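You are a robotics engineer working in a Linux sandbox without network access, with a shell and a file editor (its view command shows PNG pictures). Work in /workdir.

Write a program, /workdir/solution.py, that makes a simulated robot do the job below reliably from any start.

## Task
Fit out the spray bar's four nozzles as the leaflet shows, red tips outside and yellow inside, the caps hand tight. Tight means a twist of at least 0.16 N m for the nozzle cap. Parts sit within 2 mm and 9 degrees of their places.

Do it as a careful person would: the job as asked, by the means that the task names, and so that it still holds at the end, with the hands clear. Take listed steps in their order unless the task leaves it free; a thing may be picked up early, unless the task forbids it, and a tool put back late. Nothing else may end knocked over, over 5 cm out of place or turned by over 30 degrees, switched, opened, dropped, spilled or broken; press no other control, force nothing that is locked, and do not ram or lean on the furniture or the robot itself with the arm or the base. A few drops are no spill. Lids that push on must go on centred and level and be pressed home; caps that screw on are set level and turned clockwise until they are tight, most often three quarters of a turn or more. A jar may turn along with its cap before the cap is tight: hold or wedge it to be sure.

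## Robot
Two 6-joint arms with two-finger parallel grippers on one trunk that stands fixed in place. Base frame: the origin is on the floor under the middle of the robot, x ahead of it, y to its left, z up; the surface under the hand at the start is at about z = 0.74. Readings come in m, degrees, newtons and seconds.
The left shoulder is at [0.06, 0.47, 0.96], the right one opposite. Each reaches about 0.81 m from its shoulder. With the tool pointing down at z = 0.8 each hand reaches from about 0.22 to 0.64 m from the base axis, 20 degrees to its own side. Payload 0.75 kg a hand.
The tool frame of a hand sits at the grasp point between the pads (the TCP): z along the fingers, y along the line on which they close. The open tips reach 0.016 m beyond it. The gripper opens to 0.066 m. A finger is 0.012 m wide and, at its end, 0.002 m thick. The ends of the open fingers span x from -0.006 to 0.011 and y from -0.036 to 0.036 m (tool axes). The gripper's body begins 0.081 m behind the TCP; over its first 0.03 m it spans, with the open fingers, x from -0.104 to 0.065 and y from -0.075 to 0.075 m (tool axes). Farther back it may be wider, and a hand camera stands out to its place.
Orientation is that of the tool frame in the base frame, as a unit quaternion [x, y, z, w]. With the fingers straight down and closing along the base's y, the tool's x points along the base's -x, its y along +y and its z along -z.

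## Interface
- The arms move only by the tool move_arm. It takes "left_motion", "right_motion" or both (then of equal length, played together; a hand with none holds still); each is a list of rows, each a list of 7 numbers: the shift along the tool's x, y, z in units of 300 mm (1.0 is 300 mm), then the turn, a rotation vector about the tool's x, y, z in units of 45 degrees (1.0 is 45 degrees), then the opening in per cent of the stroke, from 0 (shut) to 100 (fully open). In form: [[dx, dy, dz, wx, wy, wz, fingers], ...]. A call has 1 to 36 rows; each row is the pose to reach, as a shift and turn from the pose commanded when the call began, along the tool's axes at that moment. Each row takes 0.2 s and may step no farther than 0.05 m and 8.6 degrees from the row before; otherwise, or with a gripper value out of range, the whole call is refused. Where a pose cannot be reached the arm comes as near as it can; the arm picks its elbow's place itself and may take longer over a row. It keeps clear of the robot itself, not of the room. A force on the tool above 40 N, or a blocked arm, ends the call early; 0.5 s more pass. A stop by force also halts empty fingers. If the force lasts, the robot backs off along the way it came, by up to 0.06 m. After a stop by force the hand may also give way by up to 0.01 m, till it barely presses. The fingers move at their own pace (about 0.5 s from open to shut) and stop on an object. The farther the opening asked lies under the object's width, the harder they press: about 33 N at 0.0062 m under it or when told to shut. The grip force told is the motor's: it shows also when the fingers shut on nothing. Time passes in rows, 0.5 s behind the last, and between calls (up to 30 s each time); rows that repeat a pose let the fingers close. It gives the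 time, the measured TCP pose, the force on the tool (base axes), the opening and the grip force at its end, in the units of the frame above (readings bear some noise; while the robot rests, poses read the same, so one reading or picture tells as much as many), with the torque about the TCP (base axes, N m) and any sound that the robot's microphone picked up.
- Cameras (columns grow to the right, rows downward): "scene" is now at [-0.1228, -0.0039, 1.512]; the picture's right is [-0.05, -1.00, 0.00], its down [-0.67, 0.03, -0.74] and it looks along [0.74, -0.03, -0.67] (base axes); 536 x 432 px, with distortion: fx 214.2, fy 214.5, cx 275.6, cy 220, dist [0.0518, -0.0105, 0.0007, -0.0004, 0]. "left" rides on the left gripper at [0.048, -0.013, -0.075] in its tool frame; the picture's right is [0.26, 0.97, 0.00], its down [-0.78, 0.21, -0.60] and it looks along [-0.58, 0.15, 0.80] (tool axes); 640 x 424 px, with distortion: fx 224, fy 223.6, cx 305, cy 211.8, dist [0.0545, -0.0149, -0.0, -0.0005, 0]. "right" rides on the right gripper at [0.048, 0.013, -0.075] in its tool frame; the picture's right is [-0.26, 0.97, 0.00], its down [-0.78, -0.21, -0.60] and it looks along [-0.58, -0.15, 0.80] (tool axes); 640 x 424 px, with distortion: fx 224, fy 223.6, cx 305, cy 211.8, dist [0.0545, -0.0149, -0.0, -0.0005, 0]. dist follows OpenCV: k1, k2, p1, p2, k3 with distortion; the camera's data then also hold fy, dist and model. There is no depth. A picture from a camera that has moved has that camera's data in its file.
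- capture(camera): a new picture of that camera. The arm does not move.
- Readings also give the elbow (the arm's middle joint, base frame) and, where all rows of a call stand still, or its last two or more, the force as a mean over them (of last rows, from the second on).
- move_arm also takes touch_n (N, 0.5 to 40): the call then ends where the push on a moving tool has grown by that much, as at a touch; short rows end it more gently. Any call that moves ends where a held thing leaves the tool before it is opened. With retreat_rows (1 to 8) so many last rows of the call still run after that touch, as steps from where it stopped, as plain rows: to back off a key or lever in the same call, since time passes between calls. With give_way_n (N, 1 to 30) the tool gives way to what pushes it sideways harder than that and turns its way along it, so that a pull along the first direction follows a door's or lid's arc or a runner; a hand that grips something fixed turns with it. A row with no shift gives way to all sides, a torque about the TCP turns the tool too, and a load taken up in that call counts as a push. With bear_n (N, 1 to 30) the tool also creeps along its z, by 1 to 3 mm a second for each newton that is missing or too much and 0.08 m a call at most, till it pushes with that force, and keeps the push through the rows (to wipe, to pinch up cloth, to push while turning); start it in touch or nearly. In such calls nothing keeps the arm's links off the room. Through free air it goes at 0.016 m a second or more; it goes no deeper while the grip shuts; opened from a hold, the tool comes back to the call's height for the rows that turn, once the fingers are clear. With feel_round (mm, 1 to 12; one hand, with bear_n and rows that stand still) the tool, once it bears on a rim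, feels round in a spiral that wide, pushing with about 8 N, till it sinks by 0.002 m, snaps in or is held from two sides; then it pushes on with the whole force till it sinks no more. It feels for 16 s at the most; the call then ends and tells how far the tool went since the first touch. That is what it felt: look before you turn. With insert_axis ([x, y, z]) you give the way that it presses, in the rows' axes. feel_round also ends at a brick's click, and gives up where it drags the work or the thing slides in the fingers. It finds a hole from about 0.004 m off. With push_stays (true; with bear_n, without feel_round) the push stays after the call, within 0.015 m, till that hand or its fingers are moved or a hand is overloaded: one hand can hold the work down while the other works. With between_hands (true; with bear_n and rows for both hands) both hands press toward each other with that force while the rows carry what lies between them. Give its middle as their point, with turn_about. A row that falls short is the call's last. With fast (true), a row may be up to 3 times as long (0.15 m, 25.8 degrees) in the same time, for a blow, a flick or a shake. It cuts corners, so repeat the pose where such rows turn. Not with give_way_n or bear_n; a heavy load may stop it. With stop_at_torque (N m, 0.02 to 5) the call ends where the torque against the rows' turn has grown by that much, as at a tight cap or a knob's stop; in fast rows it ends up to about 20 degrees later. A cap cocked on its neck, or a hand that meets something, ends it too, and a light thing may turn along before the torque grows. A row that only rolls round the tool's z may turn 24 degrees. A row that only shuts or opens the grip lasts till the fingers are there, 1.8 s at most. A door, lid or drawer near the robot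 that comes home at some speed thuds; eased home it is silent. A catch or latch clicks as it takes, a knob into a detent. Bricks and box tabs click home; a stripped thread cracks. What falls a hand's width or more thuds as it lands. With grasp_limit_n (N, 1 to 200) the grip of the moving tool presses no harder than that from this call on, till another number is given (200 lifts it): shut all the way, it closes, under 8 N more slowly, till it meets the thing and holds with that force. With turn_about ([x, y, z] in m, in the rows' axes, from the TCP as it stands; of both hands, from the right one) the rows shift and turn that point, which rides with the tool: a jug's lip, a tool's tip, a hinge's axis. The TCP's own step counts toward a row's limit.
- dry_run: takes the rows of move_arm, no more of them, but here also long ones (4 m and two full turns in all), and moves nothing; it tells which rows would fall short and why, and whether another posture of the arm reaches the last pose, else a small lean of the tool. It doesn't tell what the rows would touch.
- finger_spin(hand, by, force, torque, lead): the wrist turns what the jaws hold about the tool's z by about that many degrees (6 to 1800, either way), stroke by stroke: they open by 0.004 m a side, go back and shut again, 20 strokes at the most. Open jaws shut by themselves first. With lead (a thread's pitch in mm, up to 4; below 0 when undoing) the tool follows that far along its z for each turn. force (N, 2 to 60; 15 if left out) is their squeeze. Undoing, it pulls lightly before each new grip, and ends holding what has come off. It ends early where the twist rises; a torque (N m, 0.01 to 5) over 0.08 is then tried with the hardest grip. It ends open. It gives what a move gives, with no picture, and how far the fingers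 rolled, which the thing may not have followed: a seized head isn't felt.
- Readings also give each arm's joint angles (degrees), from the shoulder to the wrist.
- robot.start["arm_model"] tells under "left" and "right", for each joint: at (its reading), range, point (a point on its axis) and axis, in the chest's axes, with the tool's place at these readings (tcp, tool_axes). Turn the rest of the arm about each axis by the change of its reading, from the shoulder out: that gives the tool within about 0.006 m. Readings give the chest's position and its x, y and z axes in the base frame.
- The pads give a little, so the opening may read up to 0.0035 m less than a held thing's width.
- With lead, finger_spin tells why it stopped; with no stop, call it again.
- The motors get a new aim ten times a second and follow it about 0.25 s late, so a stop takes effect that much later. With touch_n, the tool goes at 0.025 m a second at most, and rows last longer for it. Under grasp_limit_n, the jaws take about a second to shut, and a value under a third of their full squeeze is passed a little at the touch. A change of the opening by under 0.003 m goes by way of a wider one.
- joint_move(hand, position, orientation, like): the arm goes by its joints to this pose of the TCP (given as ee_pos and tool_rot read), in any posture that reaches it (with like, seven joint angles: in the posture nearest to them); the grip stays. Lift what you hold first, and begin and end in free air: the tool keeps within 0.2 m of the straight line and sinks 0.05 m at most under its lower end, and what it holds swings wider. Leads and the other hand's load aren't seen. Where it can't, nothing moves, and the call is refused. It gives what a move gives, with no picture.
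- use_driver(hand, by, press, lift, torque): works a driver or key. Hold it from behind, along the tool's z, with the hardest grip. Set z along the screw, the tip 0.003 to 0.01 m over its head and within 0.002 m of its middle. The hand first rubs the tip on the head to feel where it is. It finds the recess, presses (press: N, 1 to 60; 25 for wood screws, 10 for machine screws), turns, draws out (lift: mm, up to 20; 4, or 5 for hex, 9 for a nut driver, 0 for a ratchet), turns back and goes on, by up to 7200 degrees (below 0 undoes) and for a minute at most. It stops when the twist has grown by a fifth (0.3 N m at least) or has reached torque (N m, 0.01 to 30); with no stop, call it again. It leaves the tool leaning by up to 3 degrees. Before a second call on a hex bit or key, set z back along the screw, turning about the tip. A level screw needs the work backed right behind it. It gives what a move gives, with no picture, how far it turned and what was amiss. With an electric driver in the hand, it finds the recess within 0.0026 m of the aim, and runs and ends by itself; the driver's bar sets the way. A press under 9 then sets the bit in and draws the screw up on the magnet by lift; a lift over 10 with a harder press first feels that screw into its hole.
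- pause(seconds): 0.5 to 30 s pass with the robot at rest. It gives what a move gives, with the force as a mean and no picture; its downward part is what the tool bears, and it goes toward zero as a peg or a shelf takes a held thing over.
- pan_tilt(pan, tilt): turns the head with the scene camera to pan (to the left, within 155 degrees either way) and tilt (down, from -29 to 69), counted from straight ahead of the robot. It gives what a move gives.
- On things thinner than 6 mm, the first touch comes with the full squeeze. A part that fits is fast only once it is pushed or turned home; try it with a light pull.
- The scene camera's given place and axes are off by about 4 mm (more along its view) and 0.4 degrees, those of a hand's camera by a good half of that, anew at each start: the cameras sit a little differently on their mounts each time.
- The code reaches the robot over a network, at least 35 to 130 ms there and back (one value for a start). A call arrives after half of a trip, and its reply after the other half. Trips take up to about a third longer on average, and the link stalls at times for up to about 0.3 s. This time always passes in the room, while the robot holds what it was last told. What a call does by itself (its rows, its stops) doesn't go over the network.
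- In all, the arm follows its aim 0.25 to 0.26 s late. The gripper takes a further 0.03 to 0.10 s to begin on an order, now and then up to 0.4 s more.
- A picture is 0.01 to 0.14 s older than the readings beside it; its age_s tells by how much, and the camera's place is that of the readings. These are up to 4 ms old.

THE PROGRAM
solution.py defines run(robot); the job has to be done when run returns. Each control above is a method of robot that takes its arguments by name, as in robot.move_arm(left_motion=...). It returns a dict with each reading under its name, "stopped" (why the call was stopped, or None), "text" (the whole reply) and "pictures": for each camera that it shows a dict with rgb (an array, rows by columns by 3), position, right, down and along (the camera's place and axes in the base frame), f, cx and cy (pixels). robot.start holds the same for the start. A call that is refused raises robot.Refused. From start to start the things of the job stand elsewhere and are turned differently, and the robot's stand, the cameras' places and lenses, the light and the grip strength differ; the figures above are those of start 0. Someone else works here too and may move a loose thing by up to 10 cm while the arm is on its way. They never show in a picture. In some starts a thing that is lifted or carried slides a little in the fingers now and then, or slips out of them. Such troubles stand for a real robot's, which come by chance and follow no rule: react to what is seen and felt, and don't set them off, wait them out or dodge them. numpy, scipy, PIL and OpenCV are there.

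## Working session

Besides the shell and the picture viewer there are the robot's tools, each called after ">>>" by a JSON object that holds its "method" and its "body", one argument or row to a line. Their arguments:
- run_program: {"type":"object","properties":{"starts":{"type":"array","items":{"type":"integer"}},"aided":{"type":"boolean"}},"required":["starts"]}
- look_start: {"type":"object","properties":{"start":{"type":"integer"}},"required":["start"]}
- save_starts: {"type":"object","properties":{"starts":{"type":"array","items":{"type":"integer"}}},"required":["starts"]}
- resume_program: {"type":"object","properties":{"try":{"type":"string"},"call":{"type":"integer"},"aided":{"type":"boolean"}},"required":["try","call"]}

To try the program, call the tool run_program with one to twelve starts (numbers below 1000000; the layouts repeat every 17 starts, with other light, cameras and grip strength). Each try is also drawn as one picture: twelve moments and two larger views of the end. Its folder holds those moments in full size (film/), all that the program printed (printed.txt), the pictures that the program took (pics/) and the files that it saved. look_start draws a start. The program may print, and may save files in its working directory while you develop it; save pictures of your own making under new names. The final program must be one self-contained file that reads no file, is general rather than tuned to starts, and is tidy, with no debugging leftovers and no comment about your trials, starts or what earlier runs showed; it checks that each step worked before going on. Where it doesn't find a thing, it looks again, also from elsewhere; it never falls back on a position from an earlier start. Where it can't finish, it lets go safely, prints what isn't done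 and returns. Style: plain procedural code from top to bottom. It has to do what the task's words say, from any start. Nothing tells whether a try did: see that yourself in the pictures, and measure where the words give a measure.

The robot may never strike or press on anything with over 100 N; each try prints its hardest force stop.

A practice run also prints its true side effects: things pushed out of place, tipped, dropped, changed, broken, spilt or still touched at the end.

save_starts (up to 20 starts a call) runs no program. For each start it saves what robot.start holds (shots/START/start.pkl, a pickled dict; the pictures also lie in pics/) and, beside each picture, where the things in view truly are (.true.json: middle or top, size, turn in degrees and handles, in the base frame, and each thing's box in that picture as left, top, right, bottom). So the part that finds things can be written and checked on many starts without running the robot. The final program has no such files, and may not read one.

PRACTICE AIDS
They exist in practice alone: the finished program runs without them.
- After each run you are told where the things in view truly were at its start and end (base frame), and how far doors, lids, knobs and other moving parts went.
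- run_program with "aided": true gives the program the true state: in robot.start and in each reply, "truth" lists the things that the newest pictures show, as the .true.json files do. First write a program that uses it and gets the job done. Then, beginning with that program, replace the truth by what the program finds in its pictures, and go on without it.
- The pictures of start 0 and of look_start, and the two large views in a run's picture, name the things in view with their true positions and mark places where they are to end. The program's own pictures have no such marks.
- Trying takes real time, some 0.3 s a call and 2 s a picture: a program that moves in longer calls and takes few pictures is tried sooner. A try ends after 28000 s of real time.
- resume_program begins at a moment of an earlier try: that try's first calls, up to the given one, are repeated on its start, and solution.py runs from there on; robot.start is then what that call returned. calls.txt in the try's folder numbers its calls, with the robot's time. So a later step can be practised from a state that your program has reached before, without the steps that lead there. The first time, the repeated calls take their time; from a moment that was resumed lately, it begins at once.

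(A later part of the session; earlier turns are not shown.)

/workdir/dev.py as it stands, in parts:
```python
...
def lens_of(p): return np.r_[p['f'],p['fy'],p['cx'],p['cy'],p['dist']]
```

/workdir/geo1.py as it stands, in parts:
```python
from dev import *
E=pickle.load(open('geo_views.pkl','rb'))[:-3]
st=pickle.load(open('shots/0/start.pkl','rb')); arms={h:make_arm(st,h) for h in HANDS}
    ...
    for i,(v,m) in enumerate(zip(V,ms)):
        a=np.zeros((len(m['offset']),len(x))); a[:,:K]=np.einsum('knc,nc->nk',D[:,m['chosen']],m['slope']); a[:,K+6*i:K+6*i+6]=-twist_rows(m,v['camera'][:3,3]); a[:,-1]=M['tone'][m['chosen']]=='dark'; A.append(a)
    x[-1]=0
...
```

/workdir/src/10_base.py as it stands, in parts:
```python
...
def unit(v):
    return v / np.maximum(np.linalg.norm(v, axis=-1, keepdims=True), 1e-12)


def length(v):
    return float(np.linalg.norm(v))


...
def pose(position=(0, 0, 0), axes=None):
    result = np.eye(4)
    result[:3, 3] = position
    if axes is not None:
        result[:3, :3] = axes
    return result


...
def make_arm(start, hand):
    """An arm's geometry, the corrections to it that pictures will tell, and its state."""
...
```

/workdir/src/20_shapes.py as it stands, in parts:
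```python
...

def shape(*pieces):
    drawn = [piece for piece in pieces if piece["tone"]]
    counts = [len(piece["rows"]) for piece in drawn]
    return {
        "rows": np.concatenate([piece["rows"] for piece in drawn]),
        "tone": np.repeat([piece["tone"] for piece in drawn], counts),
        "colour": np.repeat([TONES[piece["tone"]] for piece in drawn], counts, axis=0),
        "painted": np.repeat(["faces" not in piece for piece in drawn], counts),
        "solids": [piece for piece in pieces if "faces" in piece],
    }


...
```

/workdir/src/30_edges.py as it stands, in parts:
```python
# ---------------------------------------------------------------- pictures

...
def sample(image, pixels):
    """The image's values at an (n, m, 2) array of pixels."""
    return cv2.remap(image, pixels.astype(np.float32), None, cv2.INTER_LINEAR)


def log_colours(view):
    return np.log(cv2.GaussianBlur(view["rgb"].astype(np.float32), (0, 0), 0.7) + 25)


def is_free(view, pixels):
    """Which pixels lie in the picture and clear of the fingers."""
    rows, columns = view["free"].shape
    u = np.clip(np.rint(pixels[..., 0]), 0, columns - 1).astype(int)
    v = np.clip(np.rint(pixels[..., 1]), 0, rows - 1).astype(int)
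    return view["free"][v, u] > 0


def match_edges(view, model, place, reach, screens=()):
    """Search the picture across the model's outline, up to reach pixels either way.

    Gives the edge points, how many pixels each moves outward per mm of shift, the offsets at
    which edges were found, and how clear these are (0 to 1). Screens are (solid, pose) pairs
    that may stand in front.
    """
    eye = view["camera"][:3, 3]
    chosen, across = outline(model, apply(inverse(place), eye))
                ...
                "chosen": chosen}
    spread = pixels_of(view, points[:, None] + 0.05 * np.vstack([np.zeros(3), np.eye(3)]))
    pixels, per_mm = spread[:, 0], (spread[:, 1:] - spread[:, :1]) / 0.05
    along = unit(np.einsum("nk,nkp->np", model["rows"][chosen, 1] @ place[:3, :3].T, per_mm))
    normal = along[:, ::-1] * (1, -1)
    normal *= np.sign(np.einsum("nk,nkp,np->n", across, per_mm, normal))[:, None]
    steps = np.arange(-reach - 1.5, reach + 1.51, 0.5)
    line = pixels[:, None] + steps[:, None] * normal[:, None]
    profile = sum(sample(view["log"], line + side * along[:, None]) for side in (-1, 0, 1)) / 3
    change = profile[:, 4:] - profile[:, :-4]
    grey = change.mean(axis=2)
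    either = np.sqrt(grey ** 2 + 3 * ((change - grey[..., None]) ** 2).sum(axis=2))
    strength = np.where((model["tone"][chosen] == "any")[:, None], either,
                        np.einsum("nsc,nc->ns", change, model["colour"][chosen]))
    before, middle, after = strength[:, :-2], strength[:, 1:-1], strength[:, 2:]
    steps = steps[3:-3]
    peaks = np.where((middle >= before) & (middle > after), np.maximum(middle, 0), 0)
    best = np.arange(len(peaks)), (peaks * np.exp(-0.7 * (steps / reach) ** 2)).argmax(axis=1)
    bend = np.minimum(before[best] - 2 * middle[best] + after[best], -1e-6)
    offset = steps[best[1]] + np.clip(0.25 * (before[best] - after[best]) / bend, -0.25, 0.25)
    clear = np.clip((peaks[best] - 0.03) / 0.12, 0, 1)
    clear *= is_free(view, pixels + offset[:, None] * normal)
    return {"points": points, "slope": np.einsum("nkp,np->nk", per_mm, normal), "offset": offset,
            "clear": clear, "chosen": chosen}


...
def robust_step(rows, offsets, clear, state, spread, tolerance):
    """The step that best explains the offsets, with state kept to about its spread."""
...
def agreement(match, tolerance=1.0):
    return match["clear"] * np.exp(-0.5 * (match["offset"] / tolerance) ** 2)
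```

View /workdir/v/a.png

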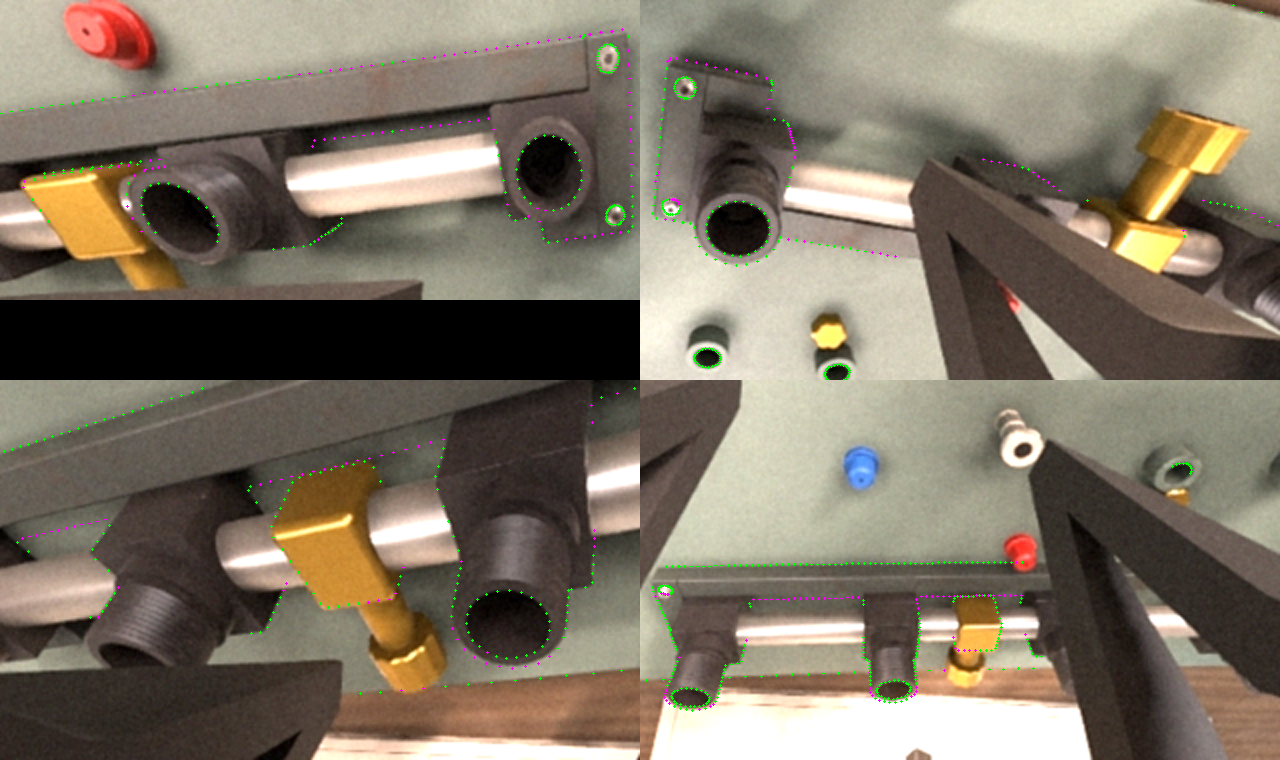

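```bash
cd /workdir && python3 - <<'E'
s=open('src/30_edges.py').read()
a=s.index("    profile = sum(sample"); b=s.index("    clear *= is_free")
s=s[:a]+'''    profile = 25 + sum(sample(view["smooth"], line + side * along[:, None]) / 3.0
                       for side in (-1, 0, 1))
    change, level = profile[:, 4:] - profile[:, :-4], profile[:, 2:-2]
    colour, steps = model["colour"][chosen], steps[3:-3]
    rough, _, best = strongest(change / level, colour, steps, np.exp(-0.7 * (steps / reach) ** 2))
    level = level[np.arange(len(best)), best + 1][:, None]
    offset, strength, _ = strongest(change / level, colour, steps,
                                    np.abs(steps - rough[:, None]) < 1.3)
    clear = np.clip((strength - 0.03) / 0.12, 0, 1)
'''+s[b:]
a=s.index("def log_colours"); b=s.index("def is_free")
s=s[:a]+s[b:]
s=s.replace("def match_edges",'''def strongest(change, colour, steps, favour):
    """Place, strength and index of the best edge along each row of colour changes."""
    grey = change.mean(axis=2)
    either = np.sqrt(grey ** 2 + 3 * ((change - grey[..., None]) ** 2).sum(axis=2))
    strength = np.where(colour.any(axis=1)[:, None], np.einsum("nsc,nc->ns", change, colour), either)
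    before, middle, after = strength[:, :-2], strength[:, 1:-1], strength[:, 2:]
    peaks = np.where((middle >= before) & (middle > after), np.maximum(middle, 0), 0)
    best = np.arange(len(peaks)), (peaks * favour).argmax(axis=1)
    bend = np.minimum(before[best] - 2 * middle[best] + after[best], -1e-6)
    offset = steps[best[1]] + np.clip(0.25 * (before[best] - after[best]) / bend, -0.25, 0.25)
    return offset, np.where((peaks * favour)[best] > 0, peaks[best], 0), best[1]


def match_edges''')
open('src/30_edges.py','w').write(s)
s=open('src/20_shapes.py').read()
s=s.replace("def shape(",'''def line(start, end, outward, tone):
    count = round(length(np.subtract(end, start)))
    rows = [(point, unit(np.subtract(end, start)), outward, Z, -Z)
            for point in np.linspace(start, end, count + 1)[1:-1]]
    return {"rows": np.array(rows, float), "tone": tone}


def shape(''')
open('src/20_shapes.py','w').write(s)
E
cat > geo2.py <<'E'
from dev import *
V=[];off={}
def add(key,p,w,a):
    V.append(dict(key=key,rgb=p['rgb'],smooth=cv2.GaussianBlur(p['rgb'],(0,0),.7),lens=lens_of(p),camera=a['camera'],free=np.ones((424,640),np.uint8),w=w)); off[key]=np.array([3.5,0,15])
for s in range(17):
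    st=pickle.load(open(f'shots/{s}/start.pkl','rb'))
    for h in HANDS:
        a=make_arm(st,h); add((s,h),st['pictures'][h],a['width'],a)
        if s==0 and h=='left':
            for e in pickle.load(open('geo_views.pkl','rb'))[48:51]*3: add((s,h),e['pic'],e['r']['left_grip_width']*1000,a)
g=np.array([4.6,0,-17.5,4,5,24,0.])
def build(g,w):
    P=[]
    for s in(-1,1):
        f=lambda p:(np.array(p)+[0,w/2+g[6],0])*[1,s,1]
        A,B=f((g[0],0,g[1])),f((-g[0],0,-g[1]))
        for a,b,o,n in((A,B,Z,8),(B,f((g[2],g[3],-30)),-s*Y,20),(A,f((g[4],g[5],-25)),Z,20)):
            P.append({'rows':np.array([(p,unit(b-a),o,Z,-Z) for p in np.linspace(a,b,n+2)[1:-1]]),'tone':'dark'})
    return shape(*P)
keys=list(off); K=len(g)
for it,reach in enumerate([10,7,5,3,2,2,2]):
    A=[];ms=[]
    for v in V:
        M=build(g,v['w']); m=match_edges(v,M,pose(off[v['key']]),reach); ms.append(m)
        D=np.array([(build(g+1e-3*e,v['w'])['rows'][:,0]-M['rows'][:,0])/1e-3 for e in np.eye(K)])
        a=np.zeros((len(m['offset']),K+3*len(keys))); a[:,:K]=np.einsum('knc,nc->nk',D[:,m['chosen']],m['slope']); i=K+3*keys.index(v['key']); a[:,i:i+3]=m['slope']; A.append(a)
    o=np.concatenate([m['offset'] for m in ms]); c=np.concatenate([m['clear'] for m in ms])
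    s=robust_step(np.vstack(A),o,c,np.zeros(K+3*len(keys)),[1]*K+[3]*3*len(keys),reach/3); g=g+s[:K]
    for i,k in enumerate(keys): off[k]=off[k]+s[K+3*i:K+3*i+3]
    print(reach,np.median(np.abs(o[c>.5])),g)
O=np.array(list(off.values())); print(O[::2].mean(0),O[1::2].mean(0),O.std(0),O[:2]); print([round(agreement(m).mean(),2) for m in ms])
E
python3 geo2.py | sed 's/np.float64//g'
```

```text
10 3.224217886438196 [  5.16   0.2  -15.64   2.82   8.77  16.14  -0.11]
7 0.23617562726310648 [  5.19   0.08 -15.69   2.84   9.41  13.89  -0.06]
5 0.13328836270944958 [  5.2    0.03 -15.69   2.83   9.37  14.01  -0.04]
3 0.1253299930447914 [  5.22   0.02 -15.77   2.86   9.27  14.23  -0.05]
2 0.117180128260596 [  5.23   0.   -15.84   2.88   9.22  14.35  -0.06]
2 0.11249866932299243 [  5.24  -0.   -15.85   2.88   9.2   14.37  -0.06]
2 0.11137948009546043 [  5.24  -0.01 -15.85   2.89   9.2   14.38  -0.06]
[ 4.16 -0.16 15.26] [ 5.   -0.28 16.02] [1.82 1.41 1.82] [[ 5.54  0.9  12.86]
 [ 4.9  -2.24 19.94]]
[(0.9), (0.86), (0.95), (0.91), (0.86), (0.95), (0.91), (0.86), (0.95), (0.91), (0.97), (0.97), (0.89), (0.97), (0.98), (0.85), (0.96), (0.95), (0.9), (0.91), (0.81), (0.93), (0.94), (0.8), (0.94), (0.98), (0.97), (0.96), (0.9), (0.88), (0.95), (0.93), (0.98), (0.83), (0.45), (0.96), (0.95), (0.95), (0.97), (0.95), (0.97), (0.98), (0.97)]
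```

```bash
cd /workdir && ls -la && cat src/10_base.py
```

```text
total 115844
drwxr-xr-x  8 agent agent     4096 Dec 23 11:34 .
drwxr-xr-x 22 root  root      4096 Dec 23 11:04 ..
-rw-r--r--  1 agent agent      887 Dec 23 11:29 an4.py
-rw-r--r--  1 agent agent     1216 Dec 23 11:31 dev.py
-rw-r--r--  1 agent agent     1909 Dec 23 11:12 e2.py
-rw-r--r--  1 agent agent     3022 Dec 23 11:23 e3.py
-rw-r--r--  1 agent agent     1899 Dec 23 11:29 e4.py
-rw-r--r--  1 agent agent     2207 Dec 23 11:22 errfit.py
-rw-r--r--  1 agent agent     2440 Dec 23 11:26 geo0.py
-rw-r--r--  1 agent agent     4341 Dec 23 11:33 geo1.py
-rw-r--r--  1 agent agent     1870 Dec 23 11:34 geo2.py
-rw-r--r--  1 agent agent 66239857 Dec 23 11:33 geo_fit.pkl
-rw-r--r--  1 agent agent 52282089 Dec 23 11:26 geo_views.pkl
-rw-r--r--  1 agent agent     1728 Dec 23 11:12 kin.py
-rw-r--r--  1 agent agent      497 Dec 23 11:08 list.py
-rw-r--r--  1 agent agent      831 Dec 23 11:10 mont.py
drwxr-xr-x  2 agent agent     4096 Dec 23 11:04 pics
drwxr-xr-x 10 agent agent     4096 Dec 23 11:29 runs
-rw-r--r--  1 agent agent     3691 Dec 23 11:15 sfm.py
drwxr-xr-x 27 agent agent     4096 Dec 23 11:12 shots
-rw-r--r--  1 agent agent     3627 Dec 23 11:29 solution.py
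drwxr-xr-x  2 agent agent     4096 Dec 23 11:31 src
drwxr-xr-x  3 agent agent     4096 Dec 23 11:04 start0
drwxr-xr-x  2 agent agent     4096 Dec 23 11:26 v
"""Fit out the spray bar: strainers, swirl cores, tips, then caps screwed hand tight.

Lengths are in mm, joint angles in radians, and poses are 4 x 4 matrices in the base frame.
"""
import cv2
import numpy as np
from scipy.spatial.transform import Rotation

HANDS = ("left", "right")
SIDE = {"left": 1.0, "right": -1.0}
JOINTS = [0, 1, 3, 4, 5, 6]  # the third of the seven readings is no joint
X, Y, Z = np.eye(3)


# ---------------------------------------------------------------- geometry

def unit(v):
    return v / np.maximum(np.linalg.norm(v, axis=-1, keepdims=True), 1e-12)


def length(v):
    return float(np.linalg.norm(v))


def angle_between(a, b):
    return float(np.degrees(np.arccos(np.clip(unit(a) @ unit(b), -1, 1))))


def rotation(vector):
    return cv2.Rodrigues(np.asarray(vector, float))[0]


def rotation_vector(matrix):
    return Rotation.from_matrix(matrix).as_rotvec()


def turn(axis, degrees):
    return rotation(np.radians(degrees) * axis)


def pose(position=(0, 0, 0), axes=None):
    result = np.eye(4)
    result[:3, 3] = position
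    if axes is not None:
        result[:3, :3] = axes
    return result


def inverse(frame):
    return pose(-frame[:3, 3] @ frame[:3, :3], frame[:3, :3].T)


def apply(frame, points):
    return np.asarray(points) @ frame[:3, :3].T + frame[:3, 3]


def shifted(frame, shift):
    return pose(frame[:3, 3] + shift, frame[:3, :3])


def squared_up(matrix):
    u, _, vt = np.linalg.svd(matrix)
    return u @ vt


# ---------------------------------------------------------------- kinematics

def forward(arm, q):
    """The tool's pose at these joint angles, and its Jacobian."""
    frame, points, axes = np.eye(4), [], []
    for axis, point, change in zip(arm["axes"], arm["points"], q - arm["at"]):
        points.append(apply(frame, point))
        axes.append(frame[:3, :3] @ axis)
        step = rotation(axis * change)
        frame = frame @ pose(point - step @ point, step)
    frame = frame @ arm["tool"]
    axes = np.array(axes)
    return frame, np.vstack([np.cross(axes, frame[:3, 3] - np.array(points)).T, axes.T])


def refine_joints(arm, tool, q):
    """The joint angles close to q that give this tool pose."""
    scale = np.array([1, 1, 1, 200, 200, 200])
    for _ in range(12):
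        frame, jacobian = forward(arm, q)
        error = scale * np.r_[tool[:3, 3] - frame[:3, 3],
                              rotation_vector(tool[:3, :3] @ frame[:3, :3].T)]
        if length(error) < 0.01:
            break
        jacobian = jacobian * scale[:, None]
        q = q + np.linalg.solve(jacobian.T @ jacobian + 40 * np.eye(6), jacobian.T @ error)
    return q


def camera_pose(picture):
    axes = np.c_[picture["right"], picture["down"], picture["along"]]
    return pose(1000 * np.array(picture["position"]), squared_up(axes))


def tool_pose(reply, hand):
    return pose(1000 * np.array(reply[hand + "_ee_pos"]),
                Rotation.from_quat(reply[hand + "_tool_rot"]).as_matrix())


def make_arm(start, hand):
    """An arm's geometry, the corrections to it that pictures will tell, and its state."""
    model = start["arm_model"][hand]
    chest = pose(1000 * np.array(start["chest position"]), np.array(start["chest axes"]).T)
    tool = chest @ pose(1000 * np.array(model["tcp"]), squared_up(np.array(model["tool_axes"]).T))
    at = np.radians(model["at"])[JOINTS]
    arm = {
        "hand": hand, "at": at, "tool": tool,
        "limits": np.radians(model["range"])[JOINTS],
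        "points": apply(chest, 1000 * np.array(model["point"])[JOINTS]),
        "axes": unit(np.array(model["axis"])[JOINTS] @ chest[:3, :3].T),
        "camera": inverse(tool) @ camera_pose(start["pictures"][hand]),
        "offsets": np.zeros(6), "mount": np.zeros(3), "fingertip": np.array([2.5, 0.0, 16.0]),
        "q": at.copy(), "aim": at.copy(), "sag": np.zeros(6),
        "width": 1000 * start[hand + "_grip_width"], "opening": 1000 * start[hand + "_grip_width"],
    }
    return arm


def true_camera(arm, q):
    return forward(arm, q + arm["offsets"])[0] @ shifted(arm["camera"], arm["mount"])


def grip_pose(arm, q=None):
    """Where the middle between the fingers' ends truly is, with the tool's axes."""
    q = arm["q"] if q is None else q
    return forward(arm, q + arm["offsets"])[0] @ pose(arm["fingertip"])


def camera_in_grip(arm):
    return shifted(arm["camera"], arm["mount"] - arm["fingertip"])
```

```bash
cd /workdir && cat src/20_shapes.py src/30_edges.py dev.py
```

```text
# ---------------------------------------------------------------- shapes
# A shape is a set of convex solids with sample points along their edges. An edge's tone is the
# way in which the (logarithmic) colour changes across it, from the inside to the outside.

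TONES = {
    "dark": (0.33, 0.33, 0.33), "bright": (-0.33, -0.33, -0.33), "green": (1.0, -1.0, 0.0),
    "red": (-0.6, 0.6, 0.0), "yellow": (-0.3, -0.4, 0.7), "blue": (0.6, 0.0, -0.6),
    "any": (0.0, 0.0, 0.0),
}


def circle(radius, count=24):
    angles = 2 * np.pi * np.arange(count) / count
    return radius * np.c_[np.cos(angles), np.sin(angles)]


def prism(corners, low, high, tone, place=np.eye(4), spacing=2.0):
    """A convex polygon (corners anticlockwise) drawn out along z."""
    corners = np.c_[corners, np.zeros(len(corners))]
    following = np.roll(corners, -1, axis=0)
    normals = unit(np.cross(following - corners, Z))
    rows = []
    for a, b, normal, before in zip(corners, following, normals, np.roll(normals, 1, axis=0)):
        for start, end, other in ((a + low * Z, b + low * Z, -Z), (a + high * Z, b + high * Z, Z),
                                  (a + low * Z, a + high * Z, before)):
            count = max(1, round(length(end - start) / spacing))
            rows += [(start + (end - start) * (k + 0.5) / count, unit(end - start),
                      unit(normal + other), normal, other) for k in range(count)]
    rows = np.array(rows) @ place[:3, :3].T
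    rows[:, 0] += place[:3, 3]
    faces = np.vstack([normals, -Z, Z]) @ place[:3, :3].T
    levels = np.r_[(normals * corners).sum(axis=1), -low, high] + faces @ place[:3, 3]
    return {"rows": rows, "tone": tone, "faces": faces, "levels": levels}


def cylinder(radius, low, high, tone, place=np.eye(4)):
    return prism(circle(1.006 * radius), low, high, tone, place)


def box(x0, x1, y0, y1, low, high, tone, spacing=3.0):
    return prism([(x0, y0), (x1, y0), (x1, y1), (x0, y1)], low, high, tone, spacing=spacing)


def ring(radius, height, tone, place=np.eye(4)):
    """A circle that shows on a face, such as the mouth of a hole."""
    out = np.c_[circle(1.0), np.zeros(24)]
    up = np.tile(Z, (24, 1))
    rows = np.stack([radius * out + height * Z, np.cross(up, out), out, up, -up], axis=1)
    rows = rows @ place[:3, :3].T
    rows[:, 0] += place[:3, 3]
    return {"rows": rows, "tone": tone}


def line(start, end, outward, tone):
    count = round(length(np.subtract(end, start)))
    rows = [(point, unit(np.subtract(end, start)), outward, Z, -Z)
            for point in np.linspace(start, end, count + 1)[1:-1]]
    return {"rows": np.array(rows, float), "tone": tone}


def shape(*pieces):
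    drawn = [piece for piece in pieces if piece["tone"]]
    counts = [len(piece["rows"]) for piece in drawn]
    return {
        "rows": np.concatenate([piece["rows"] for piece in drawn]),
        "tone": np.repeat([piece["tone"] for piece in drawn], counts),
        "colour": np.repeat([TONES[piece["tone"]] for piece in drawn], counts, axis=0),
        "painted": np.repeat(["faces" not in piece for piece in drawn], counts),
        "solids": [piece for piece in pieces if "faces" in piece],
    }


def entry_along(solid, eye, rays):
    """How far along each ray it enters the solid (infinite where it misses)."""
    room = solid["levels"] - solid["faces"] @ eye
    speed = rays @ solid["faces"].T
    reach = room / np.where(np.abs(speed) < 1e-9, 1e-9, speed)
    enters = np.where(speed < -1e-9, reach, 0).max(axis=1)
    leaves = np.where(speed < -1e-9, np.inf, reach).min(axis=1)
    return np.where(enters < leaves, enters, np.inf)


def outline(model, eye):
    """The edge samples that stand out from this viewpoint, and their outward directions."""
    points, tangents, outward, first, second = model["rows"].transpose(1, 0, 2)
    rays = points - eye
    chosen = np.flatnonzero((first * rays).sum(axis=1) * (second * rays).sum(axis=1) < 0)
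    rays, painted = rays[chosen], model["painted"][chosen]
    across = unit(np.cross(tangents[chosen], rays))
    across *= np.sign((across * outward[chosen]).sum(axis=1))[:, None]
    near = 1 - 0.5 / np.linalg.norm(rays, axis=1)
    seen = ~painted | (np.abs((first[chosen] * unit(rays)).sum(axis=1)) > 0.3)
    for solid in model["solids"]:
        alike = ~painted & (model["tone"][chosen] == solid["tone"])
        entry = entry_along(solid, eye, rays + 0.7 * alike[:, None] * across)
        seen &= np.where(alike, np.isinf(entry), entry > near)
    return chosen[seen], across[seen]


# ---------------------------------------------------------------- pictures

def project(lens, points):
    """Pixels of points given in the camera's own frame."""
    fx, fy, cx, cy, k1, k2, p1, p2, k3 = lens
    depth = np.maximum(points[..., 2], 1.0)
    x, y = points[..., 0] / depth, points[..., 1] / depth
    r2 = np.minimum(x * x + y * y, 4.0)
    radial = 1 + r2 * (k1 + r2 * (k2 + r2 * k3))
    inside = r2 < 4.0
    u = x * radial + inside * (2 * p1 * x * y + p2 * (r2 + 2 * x * x))
    v = y * radial + inside * (2 * p2 * x * y + p1 * (r2 + 2 * y * y))
    return np.stack([fx * u + cx, fy * v + cy], axis=-1)


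def pixels_of(view, points):
    return project(view["lens"], apply(inverse(view["camera"]), points))


def rays_of(view, pixels):
    fx, fy, cx, cy = view["lens"][:4]
    matrix = np.array([[fx, 0, cx], [0, fy, cy], [0, 0, 1]])
    flat = cv2.undistortPoints(np.reshape(pixels, (-1, 1, 2)).astype(float), matrix,
                               view["lens"][4:])[:, 0]
    return unit(np.c_[flat, np.ones(len(flat))]) @ view["camera"][:3, :3].T


def sample(image, pixels):
    """The image's values at an (n, m, 2) array of pixels."""
    return cv2.remap(image, pixels.astype(np.float32), None, cv2.INTER_LINEAR)


def is_free(view, pixels):
    """Which pixels lie in the picture and clear of the fingers."""
    rows, columns = view["free"].shape
    u = np.clip(np.rint(pixels[..., 0]), 0, columns - 1).astype(int)
    v = np.clip(np.rint(pixels[..., 1]), 0, rows - 1).astype(int)
    return view["free"][v, u] > 0


def strongest(change, colour, steps, favour):
    """Place, strength and index of the best edge along each row of colour changes."""
    grey = change.mean(axis=2)
    either = np.sqrt(grey ** 2 + 3 * ((change - grey[..., None]) ** 2).sum(axis=2))
    strength = np.where(colour.any(axis=1)[:, None], np.einsum("nsc,nc->ns", change, colour), either)
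    before, middle, after = strength[:, :-2], strength[:, 1:-1], strength[:, 2:]
    peaks = np.where((middle >= before) & (middle > after), np.maximum(middle, 0), 0)
    best = np.arange(len(peaks)), (peaks * favour).argmax(axis=1)
    bend = np.minimum(before[best] - 2 * middle[best] + after[best], -1e-6)
    offset = steps[best[1]] + np.clip(0.25 * (before[best] - after[best]) / bend, -0.25, 0.25)
    return offset, np.where((peaks * favour)[best] > 0, peaks[best], 0), best[1]


def match_edges(view, model, place, reach, screens=()):
    """Search the picture across the model's outline, up to reach pixels either way.

    Gives the edge points, how many pixels each moves outward per mm of shift, the offsets at
    which edges were found, and how clear these are (0 to 1). Screens are (solid, pose) pairs
    that may stand in front.
    """
    eye = view["camera"][:3, 3]
    chosen, across = outline(model, apply(inverse(place), eye))
    points = apply(place, model["rows"][chosen, 0])
    keep = is_free(view, pixels_of(view, points))
    for solid, frame in screens:
        keep &= entry_along(solid, apply(inverse(frame), eye), (points - eye) @ frame[:3, :3]) > 0.98
    chosen, points, across = chosen[keep], points[keep], across[keep] @ place[:3, :3].T
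    if not len(chosen):
        return {"points": points, "slope": points, "offset": np.zeros(0), "clear": np.zeros(0),
                "chosen": chosen}
    spread = pixels_of(view, points[:, None] + 0.05 * np.vstack([np.zeros(3), np.eye(3)]))
    pixels, per_mm = spread[:, 0], (spread[:, 1:] - spread[:, :1]) / 0.05
    along = unit(np.einsum("nk,nkp->np", model["rows"][chosen, 1] @ place[:3, :3].T, per_mm))
    normal = along[:, ::-1] * (1, -1)
    normal *= np.sign(np.einsum("nk,nkp,np->n", across, per_mm, normal))[:, None]
    steps = np.arange(-reach - 1.5, reach + 1.51, 0.5)
    line = pixels[:, None] + steps[:, None] * normal[:, None]
    profile = 25 + sum(sample(view["smooth"], line + side * along[:, None]) / 3.0
                       for side in (-1, 0, 1))
    change, level = profile[:, 4:] - profile[:, :-4], profile[:, 2:-2]
    colour, steps = model["colour"][chosen], steps[3:-3]
    rough, _, best = strongest(change / level, colour, steps, np.exp(-0.7 * (steps / reach) ** 2))
    level = level[np.arange(len(best)), best + 1][:, None]
    offset, strength, _ = strongest(change / level, colour, steps,
                                    np.abs(steps - rough[:, None]) < 1.3)
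    clear = np.clip((strength - 0.03) / 0.12, 0, 1)
    clear *= is_free(view, pixels + offset[:, None] * normal)
    return {"points": points, "slope": np.einsum("nkp,np->nk", per_mm, normal), "offset": offset,
            "clear": clear, "chosen": chosen}


def twist_rows(match, centre):
    """Pixels that each edge moves for a shift and a small turn about the centre."""
    return np.c_[match["slope"], np.cross(match["points"] - centre, match["slope"])]


def robust_step(rows, offsets, clear, state, spread, tolerance):
    """The step that best explains the offsets, with state kept to about its spread."""
    prior = np.diag(1.0 / np.asarray(spread, float) ** 2)
    step = np.zeros(rows.shape[1])
    for scale in tolerance * np.array([3, 2, 1.4, 1, 1, 1]):
        weight = clear / (1 + ((offsets - rows @ step) / scale) ** 2) ** 2
        step = np.linalg.solve((rows.T * weight) @ rows + prior,
                               rows.T @ (weight * offsets) - prior @ state)
    return step


def agreement(match, tolerance=1.0):
    return match["clear"] * np.exp(-0.5 * (match["offset"] / tolerance) ** 2)


import os
os.environ['OMP_NUM_THREADS']='1'; os.environ['OPENBLAS_NUM_THREADS']='1'
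import glob,pickle,sys,time,json
for _f in sorted(glob.glob('/workdir/src/*.py')): exec(compile(open(_f).read(),_f,'exec'))
np.set_printoptions(precision=2,suppress=True,linewidth=170)
def draw(view,matches,scale=2,crop=None,gain=1.3):
    im=np.clip(view['rgb'][:,:,::-1]*gain,0,255).astype(np.uint8); x0=y0=0
    if crop is not None:
        x0,y0,w,h=[int(v) for v in crop]; im=cv2.getRectSubPix(im,(w,h),(x0+(w-1)/2,y0+(h-1)/2))
    im=cv2.resize(im,None,fx=scale,fy=scale,interpolation=cv2.INTER_CUBIC)
    for m in matches:
        if not len(m['points']): continue
        for p,a in zip(pixels_of(view,m['points']),agreement(m)):
            cv2.circle(im,(int((p[0]-x0+.5)*scale),int((p[1]-y0+.5)*scale)),1,(0,255,0) if a>0.4 else (255,0,255),-1)
    return im
def tile(ims,cols,out='v/a.png'):
    h=max(i.shape[0] for i in ims); w=max(i.shape[1] for i in ims); M=np.zeros(((len(ims)+cols-1)//cols*h,cols*w,3),np.uint8)
    for k,i in enumerate(ims): M[k//cols*h:k//cols*h+i.shape[0],k%cols*w:k%cols*w+i.shape[1]]=i
    cv2.imwrite('/workdir/'+out,M)
def lens_of(p): return np.r_[p['f'],p['fy'],p['cx'],p['cy'],p['dist']]
```

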